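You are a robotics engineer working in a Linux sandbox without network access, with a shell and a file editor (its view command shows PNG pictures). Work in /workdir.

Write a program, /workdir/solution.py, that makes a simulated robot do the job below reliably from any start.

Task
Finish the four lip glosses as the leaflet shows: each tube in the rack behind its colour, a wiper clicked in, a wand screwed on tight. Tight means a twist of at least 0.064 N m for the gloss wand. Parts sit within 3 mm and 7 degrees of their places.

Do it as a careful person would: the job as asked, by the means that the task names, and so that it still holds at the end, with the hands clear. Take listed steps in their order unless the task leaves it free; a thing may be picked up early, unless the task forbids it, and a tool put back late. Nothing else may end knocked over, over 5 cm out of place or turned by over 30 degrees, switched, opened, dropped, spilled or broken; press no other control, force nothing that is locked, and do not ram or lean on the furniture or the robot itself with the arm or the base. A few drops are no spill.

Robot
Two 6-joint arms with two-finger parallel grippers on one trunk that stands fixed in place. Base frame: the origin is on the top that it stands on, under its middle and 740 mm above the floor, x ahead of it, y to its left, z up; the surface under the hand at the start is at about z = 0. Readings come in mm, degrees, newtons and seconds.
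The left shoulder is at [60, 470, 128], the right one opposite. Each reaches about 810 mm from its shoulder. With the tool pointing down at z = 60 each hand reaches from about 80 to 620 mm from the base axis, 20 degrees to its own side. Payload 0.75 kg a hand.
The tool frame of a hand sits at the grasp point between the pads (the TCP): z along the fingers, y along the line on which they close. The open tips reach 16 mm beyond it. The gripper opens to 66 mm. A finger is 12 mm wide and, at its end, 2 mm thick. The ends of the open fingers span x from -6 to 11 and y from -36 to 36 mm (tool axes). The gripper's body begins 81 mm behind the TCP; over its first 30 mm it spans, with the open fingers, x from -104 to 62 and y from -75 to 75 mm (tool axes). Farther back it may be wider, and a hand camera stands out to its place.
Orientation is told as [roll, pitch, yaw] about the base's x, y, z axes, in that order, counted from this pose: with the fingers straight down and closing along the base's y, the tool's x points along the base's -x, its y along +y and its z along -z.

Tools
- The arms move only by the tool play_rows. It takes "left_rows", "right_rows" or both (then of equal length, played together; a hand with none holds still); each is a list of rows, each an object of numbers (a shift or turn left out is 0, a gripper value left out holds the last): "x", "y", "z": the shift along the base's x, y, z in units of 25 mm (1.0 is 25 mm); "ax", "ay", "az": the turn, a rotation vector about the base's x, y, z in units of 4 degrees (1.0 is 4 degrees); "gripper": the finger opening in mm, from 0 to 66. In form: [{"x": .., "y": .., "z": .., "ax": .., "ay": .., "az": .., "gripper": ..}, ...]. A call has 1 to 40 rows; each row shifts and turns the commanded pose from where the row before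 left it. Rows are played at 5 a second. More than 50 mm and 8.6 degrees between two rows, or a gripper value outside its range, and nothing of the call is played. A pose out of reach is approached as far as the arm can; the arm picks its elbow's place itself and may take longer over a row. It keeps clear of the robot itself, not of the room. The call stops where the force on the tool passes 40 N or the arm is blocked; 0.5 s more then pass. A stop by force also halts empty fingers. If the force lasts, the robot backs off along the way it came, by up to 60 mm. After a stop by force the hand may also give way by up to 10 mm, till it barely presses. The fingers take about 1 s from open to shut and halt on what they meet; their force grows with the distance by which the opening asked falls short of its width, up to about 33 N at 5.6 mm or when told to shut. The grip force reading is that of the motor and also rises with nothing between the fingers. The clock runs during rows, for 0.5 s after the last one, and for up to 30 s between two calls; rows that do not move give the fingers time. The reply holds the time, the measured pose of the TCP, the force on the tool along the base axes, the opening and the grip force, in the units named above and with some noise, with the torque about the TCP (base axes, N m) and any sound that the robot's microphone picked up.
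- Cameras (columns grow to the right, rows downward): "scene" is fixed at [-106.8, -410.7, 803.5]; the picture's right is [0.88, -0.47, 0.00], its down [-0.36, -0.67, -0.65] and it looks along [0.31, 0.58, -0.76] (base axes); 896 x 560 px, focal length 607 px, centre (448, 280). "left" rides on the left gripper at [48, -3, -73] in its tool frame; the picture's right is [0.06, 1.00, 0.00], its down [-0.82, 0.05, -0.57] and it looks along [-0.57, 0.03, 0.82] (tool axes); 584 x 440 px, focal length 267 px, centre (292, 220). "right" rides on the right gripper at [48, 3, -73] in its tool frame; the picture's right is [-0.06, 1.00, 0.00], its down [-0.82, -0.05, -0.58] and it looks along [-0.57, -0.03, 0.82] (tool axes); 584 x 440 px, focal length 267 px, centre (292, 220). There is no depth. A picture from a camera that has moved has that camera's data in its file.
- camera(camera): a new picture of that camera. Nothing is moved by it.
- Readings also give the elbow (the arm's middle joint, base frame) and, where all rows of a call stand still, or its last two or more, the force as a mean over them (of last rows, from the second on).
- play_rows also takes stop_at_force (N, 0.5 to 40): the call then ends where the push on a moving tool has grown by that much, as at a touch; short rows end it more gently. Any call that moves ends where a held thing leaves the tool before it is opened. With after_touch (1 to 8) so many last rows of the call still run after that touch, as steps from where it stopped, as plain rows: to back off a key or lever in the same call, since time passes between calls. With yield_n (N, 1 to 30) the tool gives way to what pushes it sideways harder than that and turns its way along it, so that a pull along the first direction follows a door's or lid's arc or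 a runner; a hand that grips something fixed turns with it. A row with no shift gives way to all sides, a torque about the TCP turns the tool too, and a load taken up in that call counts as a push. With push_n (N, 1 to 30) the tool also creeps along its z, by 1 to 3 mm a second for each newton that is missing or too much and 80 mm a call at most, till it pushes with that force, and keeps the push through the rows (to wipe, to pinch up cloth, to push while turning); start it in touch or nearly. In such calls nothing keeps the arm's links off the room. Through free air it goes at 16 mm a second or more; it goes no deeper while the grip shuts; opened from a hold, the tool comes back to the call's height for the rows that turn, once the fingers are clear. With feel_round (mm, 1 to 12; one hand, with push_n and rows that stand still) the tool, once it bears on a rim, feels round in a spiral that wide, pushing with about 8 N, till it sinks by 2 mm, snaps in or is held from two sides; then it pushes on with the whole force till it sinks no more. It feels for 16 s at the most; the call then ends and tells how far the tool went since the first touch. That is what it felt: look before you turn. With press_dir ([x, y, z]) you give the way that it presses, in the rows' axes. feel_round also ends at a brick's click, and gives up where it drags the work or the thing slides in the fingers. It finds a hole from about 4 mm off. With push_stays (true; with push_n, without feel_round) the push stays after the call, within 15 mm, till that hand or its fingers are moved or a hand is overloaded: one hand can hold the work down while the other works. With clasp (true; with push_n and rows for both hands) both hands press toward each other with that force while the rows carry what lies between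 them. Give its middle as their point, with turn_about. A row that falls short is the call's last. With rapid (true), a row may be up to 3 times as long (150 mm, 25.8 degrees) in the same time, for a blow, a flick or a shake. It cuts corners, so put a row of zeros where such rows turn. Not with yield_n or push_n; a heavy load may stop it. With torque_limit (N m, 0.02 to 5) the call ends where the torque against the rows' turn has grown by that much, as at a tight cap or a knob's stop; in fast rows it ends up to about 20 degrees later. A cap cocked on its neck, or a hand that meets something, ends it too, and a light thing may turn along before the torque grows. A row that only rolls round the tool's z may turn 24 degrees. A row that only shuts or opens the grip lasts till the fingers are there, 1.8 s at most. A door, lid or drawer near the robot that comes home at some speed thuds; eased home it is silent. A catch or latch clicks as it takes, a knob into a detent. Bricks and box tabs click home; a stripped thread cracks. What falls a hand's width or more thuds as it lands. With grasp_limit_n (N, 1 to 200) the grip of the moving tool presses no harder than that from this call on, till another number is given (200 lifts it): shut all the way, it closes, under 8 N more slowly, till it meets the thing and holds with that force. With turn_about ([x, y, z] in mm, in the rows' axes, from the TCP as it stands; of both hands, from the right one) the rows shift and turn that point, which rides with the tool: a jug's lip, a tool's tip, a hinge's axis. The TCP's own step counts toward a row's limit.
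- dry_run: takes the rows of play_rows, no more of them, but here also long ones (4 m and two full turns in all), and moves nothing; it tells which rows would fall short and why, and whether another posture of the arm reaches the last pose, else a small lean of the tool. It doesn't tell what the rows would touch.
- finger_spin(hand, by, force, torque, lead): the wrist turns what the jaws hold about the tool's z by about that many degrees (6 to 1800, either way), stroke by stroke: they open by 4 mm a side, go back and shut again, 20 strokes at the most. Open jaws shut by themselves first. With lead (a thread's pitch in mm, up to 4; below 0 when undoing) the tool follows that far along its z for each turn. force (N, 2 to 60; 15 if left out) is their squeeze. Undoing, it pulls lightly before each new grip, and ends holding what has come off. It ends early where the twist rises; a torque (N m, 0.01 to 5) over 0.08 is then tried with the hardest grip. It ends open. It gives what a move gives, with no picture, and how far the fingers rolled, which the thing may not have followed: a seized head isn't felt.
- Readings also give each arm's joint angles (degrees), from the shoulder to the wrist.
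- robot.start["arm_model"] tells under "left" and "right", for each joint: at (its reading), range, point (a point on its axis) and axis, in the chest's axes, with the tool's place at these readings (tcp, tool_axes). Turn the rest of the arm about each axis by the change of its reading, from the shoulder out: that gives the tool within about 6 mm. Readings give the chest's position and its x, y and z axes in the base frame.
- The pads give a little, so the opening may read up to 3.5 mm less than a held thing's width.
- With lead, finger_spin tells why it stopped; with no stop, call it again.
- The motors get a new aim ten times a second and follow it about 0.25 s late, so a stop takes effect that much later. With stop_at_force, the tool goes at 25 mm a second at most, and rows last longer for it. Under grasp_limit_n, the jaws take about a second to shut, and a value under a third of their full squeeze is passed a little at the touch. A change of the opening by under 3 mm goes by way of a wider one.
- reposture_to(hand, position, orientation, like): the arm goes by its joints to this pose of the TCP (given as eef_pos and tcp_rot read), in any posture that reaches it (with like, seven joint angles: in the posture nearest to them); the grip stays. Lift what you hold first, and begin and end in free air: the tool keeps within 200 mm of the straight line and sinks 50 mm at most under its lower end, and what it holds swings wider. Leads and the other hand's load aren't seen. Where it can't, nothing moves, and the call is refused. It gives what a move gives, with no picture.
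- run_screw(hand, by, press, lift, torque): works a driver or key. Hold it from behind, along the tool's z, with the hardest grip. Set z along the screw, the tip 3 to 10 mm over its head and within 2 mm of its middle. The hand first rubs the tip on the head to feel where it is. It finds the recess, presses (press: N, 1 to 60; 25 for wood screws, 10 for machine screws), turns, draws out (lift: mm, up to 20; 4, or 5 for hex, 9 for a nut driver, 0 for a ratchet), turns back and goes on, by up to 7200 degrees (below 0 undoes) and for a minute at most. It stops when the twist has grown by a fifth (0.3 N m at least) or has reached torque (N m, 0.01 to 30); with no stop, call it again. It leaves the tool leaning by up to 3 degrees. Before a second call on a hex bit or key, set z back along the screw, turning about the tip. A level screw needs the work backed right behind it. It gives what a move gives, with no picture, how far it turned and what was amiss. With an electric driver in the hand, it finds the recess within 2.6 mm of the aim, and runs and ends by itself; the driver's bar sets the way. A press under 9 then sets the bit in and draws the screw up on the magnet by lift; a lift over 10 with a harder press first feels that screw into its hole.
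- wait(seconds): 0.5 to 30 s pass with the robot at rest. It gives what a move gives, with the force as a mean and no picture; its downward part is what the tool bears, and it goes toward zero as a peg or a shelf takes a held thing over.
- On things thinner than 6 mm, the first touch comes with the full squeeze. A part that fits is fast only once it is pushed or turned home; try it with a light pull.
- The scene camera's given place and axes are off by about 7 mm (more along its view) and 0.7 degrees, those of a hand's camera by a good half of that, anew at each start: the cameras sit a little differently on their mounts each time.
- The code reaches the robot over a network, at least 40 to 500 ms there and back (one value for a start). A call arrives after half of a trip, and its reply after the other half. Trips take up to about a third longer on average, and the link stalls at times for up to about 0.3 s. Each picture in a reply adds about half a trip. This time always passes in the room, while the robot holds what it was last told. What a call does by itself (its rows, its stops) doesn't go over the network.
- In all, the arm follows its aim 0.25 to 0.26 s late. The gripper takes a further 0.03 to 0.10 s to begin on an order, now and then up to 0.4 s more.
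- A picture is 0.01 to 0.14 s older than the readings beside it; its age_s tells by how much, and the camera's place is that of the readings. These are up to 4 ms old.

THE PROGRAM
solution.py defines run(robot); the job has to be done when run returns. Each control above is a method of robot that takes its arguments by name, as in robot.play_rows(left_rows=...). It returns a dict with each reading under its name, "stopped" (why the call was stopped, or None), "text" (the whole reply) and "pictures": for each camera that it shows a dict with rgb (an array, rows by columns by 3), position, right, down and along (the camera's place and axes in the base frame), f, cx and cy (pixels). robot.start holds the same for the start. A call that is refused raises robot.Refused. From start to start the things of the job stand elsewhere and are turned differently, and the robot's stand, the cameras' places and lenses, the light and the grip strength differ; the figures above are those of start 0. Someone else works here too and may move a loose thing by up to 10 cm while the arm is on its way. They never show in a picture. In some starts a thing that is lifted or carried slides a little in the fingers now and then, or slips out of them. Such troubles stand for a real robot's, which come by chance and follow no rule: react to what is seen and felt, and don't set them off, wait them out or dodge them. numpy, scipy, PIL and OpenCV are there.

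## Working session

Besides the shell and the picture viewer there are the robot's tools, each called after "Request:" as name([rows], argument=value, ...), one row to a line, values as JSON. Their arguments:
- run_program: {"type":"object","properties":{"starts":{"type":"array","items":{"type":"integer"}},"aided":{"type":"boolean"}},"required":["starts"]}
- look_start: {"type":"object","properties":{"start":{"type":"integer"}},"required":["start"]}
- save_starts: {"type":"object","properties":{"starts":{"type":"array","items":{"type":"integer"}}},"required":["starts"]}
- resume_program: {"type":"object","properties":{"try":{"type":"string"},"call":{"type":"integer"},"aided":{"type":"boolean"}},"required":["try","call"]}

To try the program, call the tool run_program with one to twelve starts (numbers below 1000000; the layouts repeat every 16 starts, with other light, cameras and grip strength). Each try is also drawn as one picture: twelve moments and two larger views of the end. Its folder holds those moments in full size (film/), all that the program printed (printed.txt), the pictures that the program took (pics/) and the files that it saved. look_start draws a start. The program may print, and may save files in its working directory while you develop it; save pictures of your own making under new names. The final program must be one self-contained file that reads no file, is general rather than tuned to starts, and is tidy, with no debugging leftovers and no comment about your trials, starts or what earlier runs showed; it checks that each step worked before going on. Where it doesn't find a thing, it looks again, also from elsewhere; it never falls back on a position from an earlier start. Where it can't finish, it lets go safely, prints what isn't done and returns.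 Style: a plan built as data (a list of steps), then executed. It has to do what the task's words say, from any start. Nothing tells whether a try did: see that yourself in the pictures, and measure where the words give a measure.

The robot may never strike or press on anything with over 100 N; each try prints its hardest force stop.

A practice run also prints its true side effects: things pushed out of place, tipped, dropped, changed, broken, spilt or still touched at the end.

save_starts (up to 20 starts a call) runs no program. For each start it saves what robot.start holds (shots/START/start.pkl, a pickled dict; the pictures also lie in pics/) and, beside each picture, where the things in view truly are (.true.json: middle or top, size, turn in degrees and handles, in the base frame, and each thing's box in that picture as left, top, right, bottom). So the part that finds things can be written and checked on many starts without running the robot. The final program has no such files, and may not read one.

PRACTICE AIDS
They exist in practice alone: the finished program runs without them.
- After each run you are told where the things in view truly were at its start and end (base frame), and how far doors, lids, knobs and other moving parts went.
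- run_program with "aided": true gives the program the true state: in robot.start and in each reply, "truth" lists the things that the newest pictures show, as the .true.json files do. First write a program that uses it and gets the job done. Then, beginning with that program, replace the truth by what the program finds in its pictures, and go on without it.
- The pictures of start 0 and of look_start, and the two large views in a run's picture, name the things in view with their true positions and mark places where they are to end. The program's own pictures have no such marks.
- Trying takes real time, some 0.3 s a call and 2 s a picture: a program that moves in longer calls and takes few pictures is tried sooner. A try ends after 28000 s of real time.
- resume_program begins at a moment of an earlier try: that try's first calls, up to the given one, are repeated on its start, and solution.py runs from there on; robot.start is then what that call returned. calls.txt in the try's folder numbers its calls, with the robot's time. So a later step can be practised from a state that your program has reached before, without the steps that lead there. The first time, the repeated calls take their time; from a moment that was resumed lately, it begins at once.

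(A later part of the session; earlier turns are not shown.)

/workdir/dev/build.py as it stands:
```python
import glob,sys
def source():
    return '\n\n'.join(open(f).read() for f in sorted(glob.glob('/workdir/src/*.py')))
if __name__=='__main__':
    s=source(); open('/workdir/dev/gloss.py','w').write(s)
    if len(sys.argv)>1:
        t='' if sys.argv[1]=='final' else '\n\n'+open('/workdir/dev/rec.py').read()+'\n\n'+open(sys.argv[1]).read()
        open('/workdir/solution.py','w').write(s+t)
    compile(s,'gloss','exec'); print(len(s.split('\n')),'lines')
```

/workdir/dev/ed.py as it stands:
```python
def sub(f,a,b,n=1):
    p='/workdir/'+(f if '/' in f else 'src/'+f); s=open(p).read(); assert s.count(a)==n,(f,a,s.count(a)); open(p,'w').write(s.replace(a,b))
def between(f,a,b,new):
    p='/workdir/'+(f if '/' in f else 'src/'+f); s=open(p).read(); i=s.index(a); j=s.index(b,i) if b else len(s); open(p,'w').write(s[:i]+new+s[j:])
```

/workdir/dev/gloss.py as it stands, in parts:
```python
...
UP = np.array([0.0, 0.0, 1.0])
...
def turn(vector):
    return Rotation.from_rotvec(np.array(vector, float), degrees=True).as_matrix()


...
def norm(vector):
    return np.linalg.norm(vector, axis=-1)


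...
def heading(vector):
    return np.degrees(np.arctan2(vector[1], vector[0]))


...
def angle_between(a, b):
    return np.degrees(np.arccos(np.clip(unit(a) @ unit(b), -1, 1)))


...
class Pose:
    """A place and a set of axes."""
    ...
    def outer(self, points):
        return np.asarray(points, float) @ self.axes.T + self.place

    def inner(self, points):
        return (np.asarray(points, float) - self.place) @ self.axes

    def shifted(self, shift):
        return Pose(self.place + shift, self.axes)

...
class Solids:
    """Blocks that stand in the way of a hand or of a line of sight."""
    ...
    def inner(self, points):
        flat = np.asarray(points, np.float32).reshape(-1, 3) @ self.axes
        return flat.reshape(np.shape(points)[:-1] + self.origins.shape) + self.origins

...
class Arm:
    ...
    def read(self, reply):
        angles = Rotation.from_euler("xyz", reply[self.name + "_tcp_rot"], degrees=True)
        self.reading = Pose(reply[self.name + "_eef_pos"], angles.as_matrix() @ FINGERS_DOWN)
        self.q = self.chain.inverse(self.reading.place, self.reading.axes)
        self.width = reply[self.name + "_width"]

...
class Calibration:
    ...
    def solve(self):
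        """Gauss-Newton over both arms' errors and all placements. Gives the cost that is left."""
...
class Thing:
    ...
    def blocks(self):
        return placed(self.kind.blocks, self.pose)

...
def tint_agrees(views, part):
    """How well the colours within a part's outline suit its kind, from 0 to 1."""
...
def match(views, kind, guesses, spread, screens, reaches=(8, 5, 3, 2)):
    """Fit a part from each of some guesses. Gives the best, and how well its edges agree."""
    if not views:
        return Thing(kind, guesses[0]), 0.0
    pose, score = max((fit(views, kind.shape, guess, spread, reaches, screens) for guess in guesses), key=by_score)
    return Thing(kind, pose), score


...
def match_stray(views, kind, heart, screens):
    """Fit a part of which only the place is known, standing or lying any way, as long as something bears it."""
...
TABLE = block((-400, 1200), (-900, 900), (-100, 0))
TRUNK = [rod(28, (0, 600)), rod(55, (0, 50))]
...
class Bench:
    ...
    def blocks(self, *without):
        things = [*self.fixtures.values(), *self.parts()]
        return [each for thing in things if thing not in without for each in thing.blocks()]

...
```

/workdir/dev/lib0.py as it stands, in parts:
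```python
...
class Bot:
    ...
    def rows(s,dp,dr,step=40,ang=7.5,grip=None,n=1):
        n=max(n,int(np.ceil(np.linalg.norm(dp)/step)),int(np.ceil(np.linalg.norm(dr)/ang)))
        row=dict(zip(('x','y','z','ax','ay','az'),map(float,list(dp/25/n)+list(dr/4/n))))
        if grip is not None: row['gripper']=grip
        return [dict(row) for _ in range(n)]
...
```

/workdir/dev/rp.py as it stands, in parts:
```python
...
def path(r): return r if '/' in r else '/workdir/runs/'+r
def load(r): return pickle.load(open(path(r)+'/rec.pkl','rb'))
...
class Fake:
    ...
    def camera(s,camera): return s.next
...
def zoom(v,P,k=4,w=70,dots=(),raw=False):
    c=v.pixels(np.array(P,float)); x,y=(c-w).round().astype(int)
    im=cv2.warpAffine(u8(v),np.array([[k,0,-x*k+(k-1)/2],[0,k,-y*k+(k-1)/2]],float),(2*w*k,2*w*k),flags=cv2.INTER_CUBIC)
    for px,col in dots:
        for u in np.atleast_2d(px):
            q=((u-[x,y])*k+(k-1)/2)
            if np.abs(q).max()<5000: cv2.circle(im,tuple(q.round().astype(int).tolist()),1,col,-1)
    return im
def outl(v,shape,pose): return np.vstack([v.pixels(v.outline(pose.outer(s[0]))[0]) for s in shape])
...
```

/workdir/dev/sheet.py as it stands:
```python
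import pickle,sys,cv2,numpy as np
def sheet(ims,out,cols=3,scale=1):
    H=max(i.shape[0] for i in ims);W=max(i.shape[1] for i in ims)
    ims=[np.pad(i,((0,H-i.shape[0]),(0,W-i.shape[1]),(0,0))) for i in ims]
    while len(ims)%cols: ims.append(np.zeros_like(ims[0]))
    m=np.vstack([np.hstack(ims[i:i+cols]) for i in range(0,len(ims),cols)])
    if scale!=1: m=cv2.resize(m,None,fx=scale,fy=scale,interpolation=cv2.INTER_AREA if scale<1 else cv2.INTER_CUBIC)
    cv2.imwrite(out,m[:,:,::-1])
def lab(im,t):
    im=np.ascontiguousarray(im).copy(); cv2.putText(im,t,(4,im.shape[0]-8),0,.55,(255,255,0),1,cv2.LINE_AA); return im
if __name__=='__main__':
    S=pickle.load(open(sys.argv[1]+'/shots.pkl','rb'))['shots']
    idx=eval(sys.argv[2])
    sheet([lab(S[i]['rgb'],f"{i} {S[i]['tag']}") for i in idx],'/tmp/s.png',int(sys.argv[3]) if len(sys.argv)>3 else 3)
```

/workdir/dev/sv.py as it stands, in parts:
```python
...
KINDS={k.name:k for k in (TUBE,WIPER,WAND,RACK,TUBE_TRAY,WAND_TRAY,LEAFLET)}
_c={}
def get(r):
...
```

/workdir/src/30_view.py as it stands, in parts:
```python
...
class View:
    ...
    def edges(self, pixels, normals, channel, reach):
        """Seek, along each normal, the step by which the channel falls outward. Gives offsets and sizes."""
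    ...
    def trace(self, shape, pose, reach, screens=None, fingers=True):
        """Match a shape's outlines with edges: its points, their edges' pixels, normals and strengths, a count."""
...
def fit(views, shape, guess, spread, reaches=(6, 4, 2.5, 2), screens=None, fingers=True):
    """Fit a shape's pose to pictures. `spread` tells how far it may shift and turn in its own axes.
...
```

```bash
cd /workdir/dev; export OMP_NUM_THREADS=1; python build.py; (python t22.py 0 1 2 4 > /tmp/t22_old_a.txt &) ; python t22.py 7 11 12 14 > /tmp/t22_old_b.txt; sleep 5; cat /tmp/t22_old_a.txt /tmp/t22_old_b.txt; cat rp.py
```

```text
1878 lines
0 bare 194
   tube 0.52 | 0.59 | 0.63 | 0.67   wiper 0.77 | 0.82 | 0.87 | 0.89   wand 0.05 EMPTY | 0.79 | 0.78 | 0.06 EMPTY
      wand [ 246. -261.   13.] 0.80 tilt 92 (array([-9.5, -1.9, -2. ]), 92) close 3 0.79 tilt 89 az 173 [-9.2 -1.6 -1. ]
      wand [ 232. -257.   29.] 0.72 tilt 87 (array([-9.7, -1.6, -3.1]), 92) close 3 0.78 tilt 89 az 173 [-9.2 -1.6 -1. ]
      wand [270. -30.  69.] 0.84 tilt 4 (array([-6. , -1.4, -0.2]), 3) close 3 0.85 tilt 4 az -83 [-5.8 -1.6  0.1]
      wand [271. -23.  44.] 0.26 tilt 81 (array([-10.4, -12.3,   9.4]), 3) close 2 0.49 tilt 14 az -85 [-6.1  4.6  0.8]
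      wand [ 241. -247.   51.] 0.26 tilt 85 (array([-8.5,  9.3, 18. ]), 92) close 3 0.18 tilt 81 az 156 [-9.5  1.8 10. ]
      false wand [0.15]
1 bare 209
   tube 0.66 | 0.62 | 0.70 | 0.68   wiper 0.06 EMPTY | 0.71 | 0.79 | 0.00 EMPTY   wand 0.00 EMPTY | 0.83 | 0.74 | 0.78
      wand [148. -28.  12.] 0.77 tilt 93 (array([ 0.3, -0.7, -1.5]), 90) close 2 0.80 tilt 86 az -176 [ 0.6 -0.1 -1.3]
      wand [129. -35.  13.] 0.78 tilt 93 (array([ 0.3, -0.7, -1.5]), 90) close 2 0.80 tilt 86 az -176 [ 0.6 -0.1 -1.3]
      wand [140. -18.  36.] 0.32 tilt 93 (array([ 1.9, 11.1, 22.3]), 90) close 2 0.27 tilt 84 az -89 [-20.   19.8  22.8]
      false wand [0.02, 0.26, 0.12]
      wiper [183. 251.  16.] 0.86 tilt 2 (array([ 4.8, -0.9, -0.7]), 0) close 7 0.88 tilt 3 az -89 [ 4.5 -0.2 -0.1]
      wiper [199. 415.  12.] 0.73 tilt 85 (array([ 7.7, -1. , -2. ]), 72) close 4 0.64 tilt 72 az 173 [ 5.9 -0.3  1.2]
      false wiper [0.32, 0.1, 0.38, 0.08]
2 bare 228
   tube 0.62 | 0.56 | 0.67 | 0.67   wiper 0.81 | 0.77 | 0.80 | 0.80   wand 0.77 | 0.77 | 0.77 | 0.04 EMPTY
      wand [ 255. -362.   63.] 0.82 tilt 7 (array([-4.9, -1.3,  0. ]), 7) 
      wand [ 254. -363.   88.] 0.82 tilt 7 (array([-4.9, -1.3,  0. ]), 7) 
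      wand [ 249. -342.   75.] 0.18 tilt 10 (array([-11.2,  14.3,  17.2]), 7) 
      wand [ 256. -365.   37.] 0.84 tilt 8 (array([-5.1, -1.2, -0.3]), 7) 
      false wand [0.03, 0.06]
4 bare 185
   tube 0.57 | 0.50 | 0.53 | 0.57   wiper 0.64 | 0.69 | 0.71 | 0.75   wand 0.01 EMPTY | 0.79 | 0.66 | 0.66
      wand [302. -80.  15.] 0.74 tilt 89 (array([ 0. ,  2.5, -2.8]), 90) close 3 0.87 tilt 90 az 32 [ 0.6  3.1 -0.8]
      wand [321. -64.  16.] 0.74 tilt 89 (array([ 0. ,  2.5, -2.7]), 90) close 3 0.87 tilt 90 az 32 [ 0.6  3.1 -0.8]
      wand [307. -65.  36.] 0.32 tilt 90 (array([-3.1,  7.9, 22.9]), 90) close 4 0.24 tilt 75 az -30 [ 0.5 26.2 13. ]
      wand [292. -64.  20.] 0.34 tilt 9 (array([  4.9,  17.2, -13.8]), 90) close 3 0.38 tilt 70 az -8 [-1.4 21.4  1.3]
      false wand [0.13, 0.13]
7 bare 234
   tube 0.62 | 0.56 | 0.65 | 0.63   wiper 0.09 EMPTY | 0.73 | 0.77 | 0.81   wand 0.84 | 0.08 EMPTY | 0.83 | 0.82
      wand [ 241. -241.   14.] 0.86 tilt 91 (array([-1.9,  0.8, -1.9]), 90) close 5 0.87 tilt 90 az 177 [-2.   1.1 -1. ]
      wand [ 220. -239.   14.] 0.86 tilt 91 (array([-1.9,  0.8, -1.9]), 90) close 4 0.87 tilt 90 az 177 [-2.   1.1 -1. ]
      false wand [0.37, 0.1, 0.04, 0.06]
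      wiper [237. 412.  16.] 0.82 tilt 77 (array([ 3.1,  4.2, -3.9]), 78) close 4 0.61 tilt 72 az 97 [ 2.3  2.1 -1.4]
      wiper [256. 223.   7.] 0.52 tilt 87 (array([ 2.9,  1.7, -0.5]), 0) close 2 0.90 tilt 2 az -75 [ 2.3  0.8 -0.8]
      false wiper [0.21, 0.03, 0.01, 0.04]
11 bare 223
   tube 0.69 | 0.63 | 0.69 | 0.74   wiper 0.00 EMPTY | 0.89 | 0.88 | 0.89   wand 0.85 | 0.81 | 0.81 | 0.03 EMPTY
      wand [ 203. -378.   14.] 0.80 tilt 91 (array([ 1.3, -0.6, -1.3]), 91) close 3 0.81 tilt 89 az -169 [ 1.  -0.8  0.5]
      wand [ 210. -363.   30.] 0.48 tilt 74 (array([-0.1,  7.3,  7.3]), 91) close 3 0.20 tilt 77 az 179 [6.8 8.8 1. ]
      false wand [0.01, 0.02, 0.02, 0.01]
      wiper [232. 361.  13.] 0.86 tilt 4 (array([ 1.7,  0.2, -0.7]), 0) close 4 0.91 tilt 0 az 35 [ 1.3 -0.3 -0.6]
      wiper [257. 174.   9.] 0.44 tilt 68 (array([ 2.4,  0.2, -9.5]), 0) close 2 0.69 tilt 92 az 5 [ 2.7 -1.9 -1.2]
      false wiper [0.32, 0.0, 0.51, 0.02]
12 bare 234
   tube 0.55 | 0.63 | 0.55 | 0.50   wiper 0.58 | 0.00 EMPTY | 0.73 | 0.79   wand 0.81 | 0.78 | 0.77 | 0.76
      wiper [230. 281.  12.] 0.71 tilt 28 (array([-4.8, -0.2, -1.6]), 11) close 6 0.90 tilt 14 az 3 [-3.7  0.8 -0.2]
      false wiper [0.03, 0.33, 0.63, 0.27, 0.03]
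14 bare 220
   tube 0.56 | 0.56 | 0.66 | 0.71   wiper 0.67 | 0.78 | 0.80 | 0.81   wand 0.77 | 0.73 | 0.75 | 0.15 EMPTY
      wand [ 277. -366.   65.] 0.77 tilt 8 (array([ 2.1, -1. , -0.7]), 11) close 4 0.74 tilt 11 az 87 [ 2.6 -2.2 -0.2]
      wand [ 279. -372.   40.] 0.75 tilt 8 (array([ 1.6, -0.6, -0.6]), 11) close 4 0.74 tilt 11 az 87 [ 2.6 -2.2 -0.2]
      false wand [0.27, 0.17, 0.26, 0.02]
import pickle,glob,sys
import gloss
from gloss import *
from sheet import sheet,lab
np.set_printoptions(precision=2,suppress=True,linewidth=190)
def path(r): return r if '/' in r else '/workdir/runs/'+r
def load(r): return pickle.load(open(path(r)+'/rec.pkl','rb'))
def decode(d):
    d=dict(d); d['pictures']={c:{**p,'rgb':cv2.imdecode(p['rgb'],1)} for c,p in d['pictures'].items()}; return d
class Fake:
    def __init__(s,D): s.start=D['start']; s.next=None
    def camera(s,camera): return s.next
def views(r):
    D=load(r); F=Fake(D); A={h:Arm(F,h) for h in('left','right')}; V=[]; tags={n[0]:n[3] for n in D['notes'] if n[1]=='view'}
    for i,(name,k,d) in enumerate(D['log']):
        if name=='camera':
            F.next=decode(d); v=A[k['camera']].look(); v.tag=tags.get(i+1,''); v.truth=d.get('truth',[]); v.i=i; V.append(v)
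        elif 'left_eef_pos' in d:
            for a in A.values(): a.read(d)
    return A,V,D
def u8(v): return np.clip(v.rgb*1.15,0,255).astype('u1')
def zoom(v,P,k=4,w=70,dots=(),raw=False):
    c=v.pixels(np.array(P,float)); x,y=(c-w).round().astype(int)
    im=cv2.warpAffine(u8(v),np.array([[k,0,-x*k+(k-1)/2],[0,k,-y*k+(k-1)/2]],float),(2*w*k,2*w*k),flags=cv2.INTER_CUBIC)
    for px,col in dots:
        for u in np.atleast_2d(px):
            q=((u-[x,y])*k+(k-1)/2)
            if np.abs(q).max()<5000: cv2.circle(im,tuple(q.round().astype(int).tolist()),1,col,-1)
    return im
def outl(v,shape,pose): return np.vstack([v.pixels(v.outline(pose.outer(s[0]))[0]) for s in shape])
def things(V,name):
    T=[]
    for v in V:
        for t in v.truth:
            if name in t['name'] and not any(norm(np.array(u['centre'])-t['centre'])<8 for u in T): T.append(t)
    return T
def tpose(t): return Pose([t['centre'][0],t['centre'][1],0],about_z(t['yaw']))
```

```bash
cd /workdir/dev; export OMP_NUM_THREADS=1; cat > /tmp/e.py <<'EOF'
from ed import *
between('30_view.py','def fit(views',None,'''def fit(views, shape, guess, spread, reaches=(6, 4, 2.5, 2), screens=None, fingers=True):
    """Fit a shape's pose to pictures. `spread` tells how far it may shift and turn in its own axes.

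    Pictures from several postures never quite agree, so each may have the shape a little aside.
    Gives the pose and the share of the outline that lies on edges.
    """
    slack = 0.3 if len(views) > 1 else 0
    spread = np.r_[spread, np.full(2 * len(views), slack)]
    change, pose, poses = np.zeros(len(spread)), guess, [guess] * len(views)
    for reach in reaches:
        traces = [view.trace(shape, each, reach, screens, fingers) for view, each in zip(views, poses)]
        strengths = np.concatenate([trace[3] for trace in traces])
        for _ in range(3):
            misses, slopes = [], []
            for view, each, own, (points, pixels, normals, _, _) in zip(views, poses, np.eye(len(views)), traces):
                seen = view.camera.inner(each.outer(points))
                across = (normals * seen[:, :2]).sum(1) / seen[:, 2]
                pull = np.c_[normals, -across] * view.focal / seen[:, 2:]
                push, lever = pull @ view.camera.axes.T @ guess.axes, points @ pose.axes.T @ guess.axes
                slopes.append(np.c_[push, np.radians(np.cross(lever, push)), np.kron(own, pull[:, :2])] * spread)
                misses.append(((pixels - view.middle) * normals).sum(1) - across * view.focal)
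            misses, slopes = np.concatenate(misses), np.vstack(slopes)
            weighted = slopes.T * strengths / (1 + (misses * 3 / reach) ** 2)
            change += np.linalg.solve(weighted @ slopes + np.eye(len(spread)), weighted @ misses - change)
            shift, angles, asides = np.split(change * spread, [3, 6])
            pose, asides = guess @ Pose(shift, turn(angles)), asides.reshape(-1, 2)
            poses = [pose.shifted(view.camera.axes[:, :2] @ aside) for view, aside in zip(views, asides)]
    on_edges = strengths @ np.exp(-misses ** 2 / 1.5) / max(sum(trace[4] for trace in traces), 12)
    return pose, on_edges / (1 + (asides ** 2).mean() / 16)
''')
EOF
python /tmp/e.py 2>&1 || PYTHONPATH=. python /tmp/e.py; python build.py; (python t22.py 0 1 2 4 > /tmp/t22_a.txt &) ; python t22.py 7 11 12 14 > /tmp/t22_b.txt; sleep 8; cat /tmp/t22_a.txt /tmp/t22_b.txt
```

```text
Traceback (most recent call last):
  File "/tmp/e.py", line 1, in <module>
    from ed import *
ModuleNotFoundError: No module named 'ed'
1884 lines
0 bare 194
   tube 0.53 | 0.59 | 0.65 | 0.70   wiper 0.78 | 0.84 | 0.90 | 0.92   wand 0.05 EMPTY | 0.80 | 0.81 | 0.06 EMPTY
      wand [ 246. -261.   13.] 0.82 tilt 91 (array([-9.6, -1.8, -2. ]), 92) close 3 0.69 tilt 87 az 174 [-9.2 -1.4 -1.4]
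      wand [ 232. -257.   29.] 0.82 tilt 91 (array([-9.5, -1.8, -2.1]), 92) close 3 0.68 tilt 86 az 174 [-9.2 -1.3 -1.6]
      wand [270. -30.  69.] 0.86 tilt 4 (array([-6.1, -1.4, -0.2]), 3) close 3 0.88 tilt 4 az -83 [-5.9 -1.5 -0.1]
      wand [271. -23.  44.] 0.25 tilt 8 (array([  0.6,   5.9, -14.4]), 3) close 2 0.23 tilt 101 az 153 [17.1 -5.6 14.9]
      false wand [0.13, 0.22]
1 bare 209
   tube 0.68 | 0.63 | 0.71 | 0.68   wiper 0.06 EMPTY | 0.72 | 0.79 | 0.00 EMPTY   wand 0.00 EMPTY | 0.84 | 0.75 | 0.79
      wand [148. -28.  12.] 0.78 tilt 93 (array([ 0.5, -0.7, -1.3]), 90) close 2 0.81 tilt 87 az -176 [ 0.6 -0.4 -0.4]
      wand [129. -35.  13.] 0.80 tilt 93 (array([ 0.6, -0.7, -1.3]), 90) close 2 0.80 tilt 87 az -176 [ 0.6 -0.4 -0.4]
      wand [140. -18.  36.] 0.34 tilt 93 (array([ 8.8, 11.5, 22.7]), 90) close 2 0.31 tilt 89 az -140 [-7.5 14.  17.6]
      false wand [0.02, 0.26, 0.12]
      wiper [183. 251.  16.] 0.87 tilt 2 (array([ 4.8, -0.9, -0.8]), 0) close 7 0.94 tilt 1 az -94 [ 4.6 -0.3 -0.3]
      wiper [199. 415.  12.] 0.74 tilt 85 (array([ 7.6, -0.9, -2.1]), 72) close 4 0.66 tilt 72 az 173 [ 5.8 -0.3  1. ]
      false wiper [0.34, 0.09, 0.38, 0.09]
2 bare 228
   tube 0.64 | 0.57 | 0.68 | 0.69   wiper 0.81 | 0.76 | 0.81 | 0.79   wand 0.83 | 0.80 | 0.81 | 0.04 EMPTY
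      wand [ 255. -362.   63.] 0.85 tilt 8 (array([-4.7, -1.4, -0.7]), 7) 
      wand [ 254. -363.   88.] 0.85 tilt 8 (array([-4.7, -1.4, -0.7]), 7) 
      wand [ 249. -342.   75.] 0.17 tilt 25 (array([-3.8, 19.9,  3.4]), 7) 
      wand [ 256. -365.   37.] 0.86 tilt 7 (array([-5. , -1.3, -0.5]), 7) 
      false wand [0.03, 0.06]
4 bare 185
   tube 0.56 | 0.51 | 0.59 | 0.63   wiper 0.64 | 0.71 | 0.74 | 0.77   wand 0.01 EMPTY | 0.83 | 0.72 | 0.70
      wand [302. -80.  15.] 0.28 tilt 80 (array([-10.6,  14.8,  -7.4]), 90) close 3 0.19 tilt 113 az 90 [  3.1 -10.2   7.9]
      wand [321. -64.  16.] 0.76 tilt 90 (array([-0.1,  2.6, -2.2]), 90) close 3 0.89 tilt 90 az 32 [ 0.6  3.1 -0.6]
      wand [292. -64.  20.] 0.33 tilt 9 (array([  4.7,  17.7, -13.1]), 90) close 3 0.22 tilt 72 az -0 [  3.9  28.4 -12.9]
      false wand [0.29, 0.12, 0.13]
7 bare 234
   tube 0.62 | 0.56 | 0.66 | 0.65   wiper 0.09 EMPTY | 0.74 | 0.77 | 0.81   wand 0.89 | 0.08 EMPTY | 0.83 | 0.83
      wand [ 241. -241.   14.] 0.85 tilt 91 (array([-1.9,  0.8, -1.8]), 90) close 5 0.90 tilt 90 az 177 [-2.1  1.  -0.6]
      wand [ 220. -239.   14.] 0.86 tilt 91 (array([-1.9,  0.8, -1.8]), 90) close 4 0.90 tilt 90 az 177 [-2.1  1.  -0.6]
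      false wand [0.36, 0.11, 0.06, 0.03]
      wiper [237. 412.  16.] 0.78 tilt 74 (array([ 3.3,  5. , -4.5]), 78) close 4 0.57 tilt 70 az 95 [ 2.4  2.5 -1.7]
      wiper [256. 223.   7.] 0.59 tilt 85 (array([ 2.1,  0.7, -2. ]), 0) close 2 0.57 tilt 47 az 75 [ 2.9 -6.5 -6.7]
      false wiper [0.11, 0.04, 0.01, 0.05]
11 bare 223
   tube 0.69 | 0.64 | 0.70 | 0.74   wiper 0.00 EMPTY | 0.92 | 0.88 | 0.91   wand 0.86 | 0.82 | 0.83 | 0.03 EMPTY
      wand [ 203. -378.   14.] 0.80 tilt 91 (array([ 1.4, -0.5, -1.1]), 91) close 3 0.82 tilt 89 az -169 [ 1.  -0.8  1. ]
      wand [ 210. -363.   30.] 0.50 tilt 75 (array([1.8, 7.3, 6.1]), 91) close 3 0.31 tilt 3 az 81 [-16.5   4.  -12. ]
      false wand [0.01, 0.02, 0.02, 0.01]
      wiper [232. 361.  13.] 0.88 tilt 2 (array([ 1.5,  0.2, -0.7]), 0) close 4 0.95 tilt 1 az -46 [ 1.3 -0.2 -0.5]
      wiper [257. 174.   9.] 0.48 tilt 84 (array([ 2.4,  0.9, -9.2]), 0) close 2 0.54 tilt 82 az 19 [ 1.9 -0.  -6.4]
      false wiper [0.32, 0.02, 0.51, 0.03]
12 bare 234
   tube 0.57 | 0.65 | 0.56 | 0.54   wiper 0.59 | 0.00 EMPTY | 0.74 | 0.79   wand 0.83 | 0.79 | 0.79 | 0.78
      wiper [230. 281.  12.] 0.72 tilt 29 (array([-4.5, -0.8, -1.7]), 11) close 6 0.92 tilt 14 az 4 [-3.7  0.8 -0.3]
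      false wiper [0.02, 0.54, 0.47, 0.31, 0.02]
14 bare 220
   tube 0.56 | 0.59 | 0.70 | 0.73   wiper 0.68 | 0.80 | 0.82 | 0.84   wand 0.85 | 0.77 | 0.81 | 0.15 EMPTY
      wand [ 277. -366.   65.] 0.81 tilt 9 (array([ 2.1, -1.7, -0.9]), 11) close 4 0.81 tilt 11 az 87 [ 2.5 -2.3  0. ]
      wand [ 279. -372.   40.] 0.79 tilt 8 (array([ 1.5, -0.7, -0.7]), 11) close 4 0.81 tilt 11 az 87 [ 2.5 -2.3  0. ]
      false wand [0.27, 0.17, 0.25, 0.02]
```

```bash
cd /workdir/dev; export OMP_NUM_THREADS=1; cat > t55.py <<'EOF'
"""examine views of a batch -> /tmp/exam_<batch>.pkl, then test match_stray on them"""
from sv import *
import re,os
def collect(batch):
    out=[]
    for r in sorted(glob.glob(f'/workdir/runs/{batch}_start*')):
        r=r.split('/')[-1]; L=open(path(r)+'/trace.txt').read().split('\n'); V=None
        for l in L:
            m=re.match(r' *(\d+) +\d+ +examine  (\w+) \[(.*)\]',l)
            if m: a,kind,pt=int(m[1]),m[2],np.array([float(x) for x in m[3].split()])
            m=re.match(r' *(\d+) +\d+ +examine -> (\d)',l)
            if m:
                V,D=get(r); b=int(m[1]); vs=[V[i] for i in V if a<=i<b]
                N=[n for n in D['notes'] if n[1]=='bench']; n=min(N,key=lambda n:abs(n[0]-b)+1e4*(n[0]<a))
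                T=[(x[0],x[3],x[4]) for x in n[2] if not(x[2] or x[0]==kind and norm(x[3]-pt)<45)]
                for v in vs: v.arm=copy.copy(v.arm); v.arm.robot=None; v.matches=[]; v.rgb=v.rgb.astype(np.float32)
                out.append(dict(r=r,a=a,kind=kind,pt=pt,views=vs,T=T))
        _c.clear()
    return out
from sv import _c
if __name__=='__main__':
    f=f'/tmp/exam_{sys.argv[1]}.pkl'
    if not os.path.exists(f): pickle.dump(collect(sys.argv[1]),open(f,'wb'))
    for e in pickle.load(open(f,'rb')):
        K=KINDS[e['kind']]; scr=Solids([TABLE,*TRUNK]+[b for n,p,ax in e['T'] for b in Thing(KINDS[n],Pose(p,ax)).blocks()])
        if not e['views']: continue
        th,sc=match_stray(e['views'],K,e['pt'],scr); c=th.pose.outer([0,0,-K.length/2])
        T=[t for v in e['views'] for t in v.truth if K.name in t['name'] and 'tray' not in t['name']]
        t=min(T,key=lambda t:norm(c-t['centre'])) if T else None
        print(e['r'][4:],e['a'],K.name,len(e['views']),'%.2f'%sc,'tilt %.0f az %.0f'%(angle_between(th.pose.axis,UP),heading(th.pose.axis)),*(((c-t['centre']).round(1),t['tilt'],t['yaw']) if t and norm(c-t['centre'])<45 else ['none']))
EOF
python t55.py 019; cp ../src/30_view.py /tmp/30_new.py; sed -i 's/slack = 0.3 if/slack = 0.0 if/' ../src/30_view.py; python build.py; python t55.py 019 > /tmp/old55.txt; cp /tmp/30_new.py ../src/30_view.py; python build.py; cat /tmp/old55.txt
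```

```text
start48 52 wand 3 0.85 tilt 3 az -84 [-7.  -2.5  0.3] 3 114.0
start48 60 wand 3 0.81 tilt 92 az 173 [-10.3  -2.3  -0. ] 92 -99.0
start49 53 wand 3 0.77 tilt 92 az -177 [1.2 0.1 0.9] 90 -86.0
start49 61 wiper 3 0.91 tilt 2 az 153 [ 3.7 -0.5  0.1] 0 -46.0
start49 69 wiper 3 0.75 tilt 72 az 173 [ 5.6 -0.8  1.1] 72 -6.0
start49 465 wiper 3 0.63 tilt 66 az -56 [3.3 1.3 0.2] 68 120.0
start49 577 wand 3 0.58 tilt 91 az -179 [ 1.4 -1.9 -0. ] 90 -84.0
start49 584 wand 3 0.82 tilt 1 az 131 [ 0.5 -0.5  1.7] 0 90.0
start49 663 wand 3 0.57 tilt 91 az -178 [ 1.5 -1.9 -0.3] 90 -84.0
start49 670 wand 3 0.81 tilt 1 az 139 [ 1.  -0.3  1.5] 0 90.0
start49 739 wand 3 0.56 tilt 91 az -179 [ 1.3 -1.9 -0.2] 90 -84.0
start49 746 wand 3 0.78 tilt 1 az 135 [ 0.7 -1.   1.3] 0 89.0
start49 894 wand 3 0.57 tilt 91 az -176 [ 2.5 -2.1  0.1] 90 -81.0
start49 944 wand 3 0.44 tilt 84 az -173 [ 2.  -3.  -4.4] 90 -78.0
start49 951 wand 3 0.54 tilt 89 az -172 [ 2.  -2.2 -0.1] 90 -78.0
start49 957 wand 3 0.22 tilt 15 az -163 [  1.8  11.  -14.9] 90 -78.0
start49 963 wand 3 0.13 tilt 88 az 90 none
start49 1004 wand 3 0.49 tilt 84 az -173 [ 1.7 -2.9 -4. ] 90 -78.0
start49 1011 wand 3 0.23 tilt 93 az 90 none
start49 1018 wand 3 0.01 tilt 90 az -93 none
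start49 1024 wand 3 0.02 tilt 90 az -93 none
start49 1030 wand 3 0.17 tilt 94 az -62 [ 17.7 -12.3  -5. ] 0 130.0
start49 1037 wand 3 0.31 tilt 74 az -147 [-6.  11.8 16. ] 90 -78.0
start49 1079 wand 3 0.50 tilt 84 az -173 [ 1.9 -2.4 -3.7] 90 -78.0
start49 1086 wand 3 0.29 tilt 90 az -149 [ 3.2 14.8 19.4] 90 -78.0
start49 1092 wand 3 0.11 tilt 93 az -121 none
start49 1098 wand 3 0.05 tilt 92 az -47 none
start49 1105 wand 3 0.01 tilt 93 az 90 none
start49 1145 wand 3 0.49 tilt 84 az -173 [ 1.8 -2.6 -3.9] 90 -78.0
start49 1152 wand 3 0.20 tilt 92 az 90 none
start49 1159 wand 3 0.20 tilt 8 az -49 [-15.4  28.3   8. ] 90 -78.0
start49 1167 wand 3 0.01 tilt 93 az -90 none
start49 1213 wand 3 0.48 tilt 83 az -173 [ 1.9 -2.6 -3.8] 90 -78.0
start49 1220 wand 3 0.16 tilt 19 az 23 none
start49 1227 wand 3 0.01 tilt 90 az -92 none
start49 1273 wand 3 0.49 tilt 83 az -173 [ 2.1 -2.7 -4.2] 90 -78.0
start49 1280 wand 3 0.19 tilt 90 az 89 none
start49 1287 wand 3 0.07 tilt 11 az 41 none
start49 1293 wand 3 0.01 tilt 88 az -91 none
start49 1300 wand 3 0.16 tilt 6 az -69 [-13.9  27.4  15.7] 90 -78.0
start49 1308 wand 3 0.00 tilt 87 az -96 none
start51 51 wand 3 0.76 tilt 91 az -1 [2.4 0.4 1.6] 91 92.0
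start51 59 wiper 3 0.59 tilt 66 az 11 [ 5.1 -0.2 -0.6] 68 118.0
start52 53 wand 3 0.64 tilt 88 az 31 [ 0.2  3.  -0.8] 90 121.0
start52 472 wand 3 0.79 tilt 91 az 180 [-1.9  2.3 -0.1] 90 -91.0
start52 518 wand 3 0.00 tilt 93 az -88 none
start52 526 wand 3 0.61 tilt 87 az 160 [-3.  -0.1 -0.6] 91 71.0
start53 52 wand 3 0.79 tilt 90 az 82 [-3.9  0.2 -1.4] 90 -8.0
start53 611 wand 3 0.80 tilt 90 az -150 [-4.2  0.1 -0.1] 90 120.0
start54 52 wand 3 0.62 tilt 87 az 11 [ 6.8  2.8 -1.1] 91 108.0
start54 379 wand 3 0.81 tilt 0 az -70 [5.3 2.5 0.8] 0 138.0
start55 53 wand 3 0.02 tilt 89 az -65 none
start55 61 wand 3 0.83 tilt 90 az 177 [-3.   1.2 -0.8] 90 88.0
start55 68 wiper 3 0.66 tilt 79 az 94 [ 0.5  1.5 -5.7] 78 16.0
start55 342 wand 3 0.85 tilt 90 az 177 [-3.7  1.2 -0.8] 90 88.0
start55 348 wiper 3 0.63 tilt 78 az 92 [ 0.7  1.  -1.3] 77 17.0
start55 405 wand 3 0.86 tilt 89 az 177 [-3.7  1.4 -0.9] 90 88.0
start55 411 wiper 3 0.71 tilt 77 az 83 [1.3 1.4 0.1] 74 24.0
start58 52 wand 3 0.82 tilt 91 az 2 [5.7 1.3 0.3] 91 -87.0
start58 460 wand 3 0.33 tilt 87 az 10 [ 5.5  7.8 -0.5] 91 -90.0
start58 500 wand 3 0.39 tilt 97 az -4 [ 8.3 -1.2  1. ] 91 -90.0
start58 541 wand 3 0.02 tilt 91 az -33 none
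start58 547 wand 3 0.00 tilt 105 az -93 none
start58 554 wand 3 0.45 tilt 89 az -8 [ 5.8 -2.   0.4] 91 -90.0
start58 594 wand 3 0.77 tilt 91 az -1 [ 5.3  1.9 -0.2] 91 -90.0
start58 631 wand 3 0.76 tilt 90 az -179 [ 3.1  1.9 -0.1] 91 90.0
start59 53 wand 3 0.65 tilt 91 az 11 [-38.8  -8.1   0.6] 91 -77.0
start59 60 wiper 3 0.91 tilt 1 az -105 [ 0.6 -1.  -0.4] 0 -135.0
start59 495 wand 3 0.76 tilt 91 az -90 [ 1.3 -1.   1. ] 91 1.0
start59 536 wand 3 0.81 tilt 91 az -90 [ 1.  -1.   1.1] 91 1.0
start59 568 wand 3 0.76 tilt 91 az 30 [ 1.2 -0.4  0.7] 91 122.0
start60 53 wiper 3 0.88 tilt 14 az 8 [-3.6 -0.1 -0.2] 11 19.0
start61 52 wand 3 0.60 tilt 88 az -21 [ 5.7 -0.1 -1.6] 91 70.0
start61 570 wand 3 0.53 tilt 91 az -23 [ 5.8  0.9 -0.3] 91 70.0
start61 611 wand 3 0.52 tilt 91 az -23 [ 5.8  0.8 -0.6] 91 70.0
start61 618 wand 3 0.04 tilt 87 az -61 none
start61 658 wand 3 0.52 tilt 91 az -23 [ 5.6  1.  -0.3] 91 70.0
start61 699 wand 3 0.52 tilt 92 az -23 [ 5.5  1.  -0.1] 91 70.0
start61 706 wand 3 0.36 tilt 2 az -86 [ 16.7  16.7 -30.5] 0 176.0
start61 746 wand 3 0.52 tilt 94 az -23 [5.4 0.6 0.7] 91 70.0
start61 787 wand 3 0.53 tilt 91 az 161 none
start62 52 wand 3 0.83 tilt 11 az 89 [ 1.4 -1.7 -0.4] 11 40.0
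1884 lines
1884 lines
start48 52 wand 3 0.80 tilt 3 az -92 [-6.6 -2.5  0.4] 3 114.0
start48 60 wand 3 0.78 tilt 92 az 173 [-10.1  -2.3  -0.5] 92 -99.0
start49 53 wand 3 0.76 tilt 92 az -177 [1.3 0.1 0.8] 90 -86.0
start49 61 wiper 3 0.90 tilt 2 az 147 [ 3.6 -0.5  0.1] 0 -46.0
start49 69 wiper 3 0.73 tilt 72 az 173 [ 5.6 -0.8  1.2] 72 -6.0
start49 465 wiper 3 0.63 tilt 66 az -56 [3.2 1.4 0.8] 68 120.0
start49 577 wand 3 0.58 tilt 91 az -179 [ 1.4 -1.9 -0. ] 90 -84.0
start49 584 wand 3 0.81 tilt 0 az 166 [ 0.5 -0.1  1.6] 0 90.0
start49 663 wand 3 0.56 tilt 91 az -179 [ 1.5 -1.9 -0.2] 90 -84.0
start49 670 wand 3 0.81 tilt 0 az 131 [ 0.8 -0.   1.4] 0 90.0
start49 739 wand 3 0.55 tilt 92 az -179 [ 1.4 -2.   0.4] 90 -84.0
start49 746 wand 3 0.73 tilt 1 az -151 [ 0.8 -0.5  1.4] 0 89.0
start49 894 wand 3 0.57 tilt 91 az -176 [ 2.5 -2.1 -0. ] 90 -81.0
start49 944 wand 3 0.36 tilt 83 az -173 [ 2.2 -2.7 -6.2] 90 -78.0
start49 951 wand 3 0.53 tilt 90 az -172 [ 2.  -2.2  0.1] 90 -78.0
start49 957 wand 3 0.28 tilt 92 az -149 [-0.9 12.4 13.5] 90 -78.0
start49 963 wand 3 0.12 tilt 87 az 90 none
start49 1004 wand 3 0.45 tilt 89 az 12 [-38.2  -8.5   0.1] 90 -78.0
start49 1011 wand 3 0.21 tilt 93 az 89 none
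start49 1018 wand 3 0.01 tilt 91 az -94 none
start49 1024 wand 3 0.02 tilt 90 az -93 none
start49 1030 wand 3 0.15 tilt 85 az -86 [24.2 -4.9 -9.1] 0 130.0
start49 1037 wand 3 0.28 tilt 85 az -145 [-1.1 14.9 18.4] 90 -78.0
start49 1079 wand 3 0.46 tilt 92 az 12 [-38.3  -8.3   0.8] 90 -78.0
start49 1086 wand 3 0.28 tilt 90 az -149 [ 3.3 14.7 20. ] 90 -78.0
start49 1092 wand 3 0.11 tilt 89 az -120 [  0.1 -36.7  -6.6] 0 87.0
start49 1098 wand 3 0.07 tilt 71 az -117 none
start49 1105 wand 3 0.01 tilt 94 az 90 none
start49 1145 wand 3 0.44 tilt 91 az 12 [-38.3  -8.4   0.7] 90 -78.0
start49 1152 wand 3 0.18 tilt 90 az 91 none
start49 1159 wand 3 0.23 tilt 10 az -37 [-17.4  28.    7.8] 90 -78.0
start49 1167 wand 3 0.01 tilt 94 az -90 none
start49 1213 wand 3 0.47 tilt 83 az -173 [ 1.9 -2.6 -3.8] 90 -78.0
start49 1220 wand 3 0.16 tilt 19 az 24 none
start49 1227 wand 3 0.01 tilt 90 az -92 none
start49 1273 wand 3 0.46 tilt 82 az -173 [ 2.2 -2.5 -4.7] 90 -78.0
start49 1280 wand 3 0.18 tilt 89 az 89 none
start49 1287 wand 3 0.08 tilt 11 az 37 none
start49 1293 wand 3 0.01 tilt 83 az -91 none
start49 1300 wand 3 0.18 tilt 7 az -60 [-14.3  27.2  15.3] 90 -78.0
start49 1308 wand 3 0.00 tilt 82 az -96 none
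start51 51 wand 3 0.75 tilt 91 az -1 [2.4 0.4 1.3] 91 92.0
start51 59 wiper 3 0.60 tilt 66 az 10 [ 5.2 -0.1 -0.2] 68 118.0
start52 53 wand 3 0.71 tilt 90 az 32 [ 0.3  3.  -1.1] 90 121.0
start52 472 wand 3 0.75 tilt 91 az 180 [-1.9  2.3 -0.3] 90 -91.0
start52 518 wand 3 0.00 tilt 93 az -88 none
start52 526 wand 3 0.58 tilt 87 az 159 [-3.  -0.3 -0.8] 91 71.0
start53 52 wand 3 0.79 tilt 90 az 82 [-3.9  0.2 -1.5] 90 -8.0
start53 611 wand 3 0.78 tilt 90 az -150 [-4.2  0.2 -0.3] 90 120.0
start54 52 wand 3 0.58 tilt 87 az 10 [ 6.9  2.7 -1.7] 91 108.0
start54 379 wand 3 0.78 tilt 1 az -49 [5.2 2.3 0.8] 0 138.0
start55 53 wand 3 0.02 tilt 92 az -64 none
start55 61 wand 3 0.80 tilt 90 az 177 [-3.1  1.3 -1. ] 90 88.0
start55 68 wiper 3 0.63 tilt 87 az 90 [ 0.3  1.9 -1.5] 78 16.0
start55 342 wand 3 0.85 tilt 90 az 177 [-3.6  1.2 -0.9] 90 88.0
start55 348 wiper 3 0.63 tilt 82 az 92 [ 0.8  1.2 -0.5] 77 17.0
start55 405 wand 3 0.85 tilt 90 az 177 [-3.6  1.3 -1. ] 90 88.0
start55 411 wiper 3 0.68 tilt 77 az 81 [1.2 1.3 0. ] 74 24.0
start58 52 wand 3 0.79 tilt 90 az 2 [ 5.8  1.4 -0.2] 91 -87.0
start58 460 wand 3 0.32 tilt 86 az 10 [ 5.6  7.9 -0.3] 91 -90.0
start58 500 wand 3 0.39 tilt 97 az -5 [ 8.4 -1.5  1.4] 91 -90.0
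start58 541 wand 3 0.02 tilt 93 az -33 none
start58 547 wand 3 0.00 tilt 105 az -93 none
start58 554 wand 3 0.44 tilt 89 az -7 [ 5.8 -2.3  0.5] 91 -90.0
start58 594 wand 3 0.76 tilt 91 az -1 [ 5.2  1.9 -0.5] 91 -90.0
start58 631 wand 3 0.77 tilt 90 az -179 [ 2.9  1.9 -0.3] 91 90.0
start59 53 wand 3 0.63 tilt 90 az 11 [-38.7  -8.2   0.2] 91 -77.0
start59 60 wiper 3 0.89 tilt 1 az -74 [ 0.6 -1.  -0.4] 0 -135.0
start59 495 wand 3 0.75 tilt 91 az -90 [ 1.3 -1.1  0.8] 91 1.0
start59 536 wand 3 0.79 tilt 91 az -90 [ 1.1 -1.   0.8] 91 1.0
start59 568 wand 3 0.75 tilt 91 az 30 [ 1.3 -0.3  0.5] 91 122.0
start60 53 wiper 3 0.86 tilt 15 az 8 [-3.6 -0.1 -0.2] 11 19.0
start61 52 wand 3 0.49 tilt 90 az 161 none
start61 570 wand 3 0.52 tilt 91 az -23 [ 5.8  0.9 -0.4] 91 70.0
start61 611 wand 3 0.51 tilt 90 az 161 none
start61 618 wand 3 0.04 tilt 89 az -62 none
start61 658 wand 3 0.52 tilt 91 az -23 [ 5.6  1.  -0.5] 91 70.0
start61 699 wand 3 0.51 tilt 92 az -23 [ 5.4  1.1 -0.2] 91 70.0
start61 706 wand 3 0.33 tilt 4 az -112 [ 17.3  16.3 -26.6] 0 176.0
start61 746 wand 3 0.51 tilt 93 az -23 [5.4 0.7 0.5] 91 70.0
start61 787 wand 3 0.52 tilt 91 az 161 none
start62 52 wand 3 0.79 tilt 11 az 89 [ 1.3 -1.8 -0.3] 11 40.0
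```

```bash
cd /workdir/dev; export OMP_NUM_THREADS=1; cat > t56.py <<'EOF'
from t55 import *
E=pickle.load(open(f'/tmp/exam_{sys.argv[1]}.pkl','rb')); rows=[]
for s in sys.argv[2:]:
    k,a=s.split(':'); e=[e for e in E if e['r'].endswith('start'+k) and e['a']==int(a)][0]
    K=KINDS[e['kind']]; scr=Solids([TABLE,*TRUNK]+[b for n,p,ax in e['T'] for b in Thing(KINDS[n],Pose(p,ax)).blocks()])
    th,sc=match_stray(e['views'],K,e['pt'],scr); ims=[]; print(s,'%.2f'%sc,th.pose.place,th.pose.axis,'tint',tint_agrees(e['views'],th))
    for v in e['views']:
        one,s1=match([v],K,[th.pose],[4,4,4,12,12,0],scr); print('   ',v.i,v.q.round(),'%.2f'%s1,one.pose.place-th.pose.place,one.pose.axis,'tint %.2f'%tint_agrees([v],th))
        ims.append(zoom(v,th.pose.outer([0,0,-K.length/2]),2,90,[(outl(v,K.shape,th.pose)[::3],(0,255,255))]))
    rows.append(np.hstack(ims))
cv2.imwrite('/tmp/s.png',np.vstack(rows)[...,::-1])
EOF
python t56.py 019 61:570 58:500 59:53
```

```text
61:570 0.53 [ 337.68 -423.42   10.81] [ 0.92 -0.39 -0.02] tint 1
    571 [ 12. -24. 132.   0.  63.  13.] 0.43 [-0.52 -0.23  0.86] [ 0.92 -0.39 -0.03] tint 1.00
    573 [ 27.   5. 105. -10.  93. 149.] 0.84 [0.72 2.31 1.63] [ 0.96 -0.29  0.03] tint 1.00
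    576 [ -12.   -0.  112.   21.   87. -136.] 0.83 [ 0.6  -0.68  2.36] [ 0.93 -0.35  0.02] tint 1.00
58:500 0.39 [259.92 -96.24   8.27] [ 0.99 -0.08 -0.12] tint 1
    501 [65. 20. 81. -4. 85.  4.] 0.66 [-1.04  5.86  1.88] [ 1.   -0.03  0.06] tint 1.00
    503 [  48.   17.   90.   20.   82. -109.] 0.82 [-1.45  4.38  5.91] [ 1.   -0.02  0.02] tint 1.00
    506 [ 83.  20.  85. -28.  86. 116.] 0.80 [-3.21  5.87  2.69] [ 1.   -0.02 -0.05] tint 1.00
59:53 0.65 [ 222.47 -376.4    12.19] [ 0.98  0.2  -0.01] tint 1
    55 [ 27. -11. 123.   2.  88.  -2.] 0.62 [ 0.38 -0.1   0.74] [ 0.98  0.19 -0.05] tint 1.00
    57 [ 88. -58. 152. -23.  85.  90.] 0.81 [-2.81 -0.35  3.52] [ 0.98  0.2  -0.05] tint 1.00
    59 [ 59. -13. 127. -10.  89. 152.] 0.52 [-0.66  0.38 -0.28] [ 0.99  0.13 -0.1 ] tint 1.00
```

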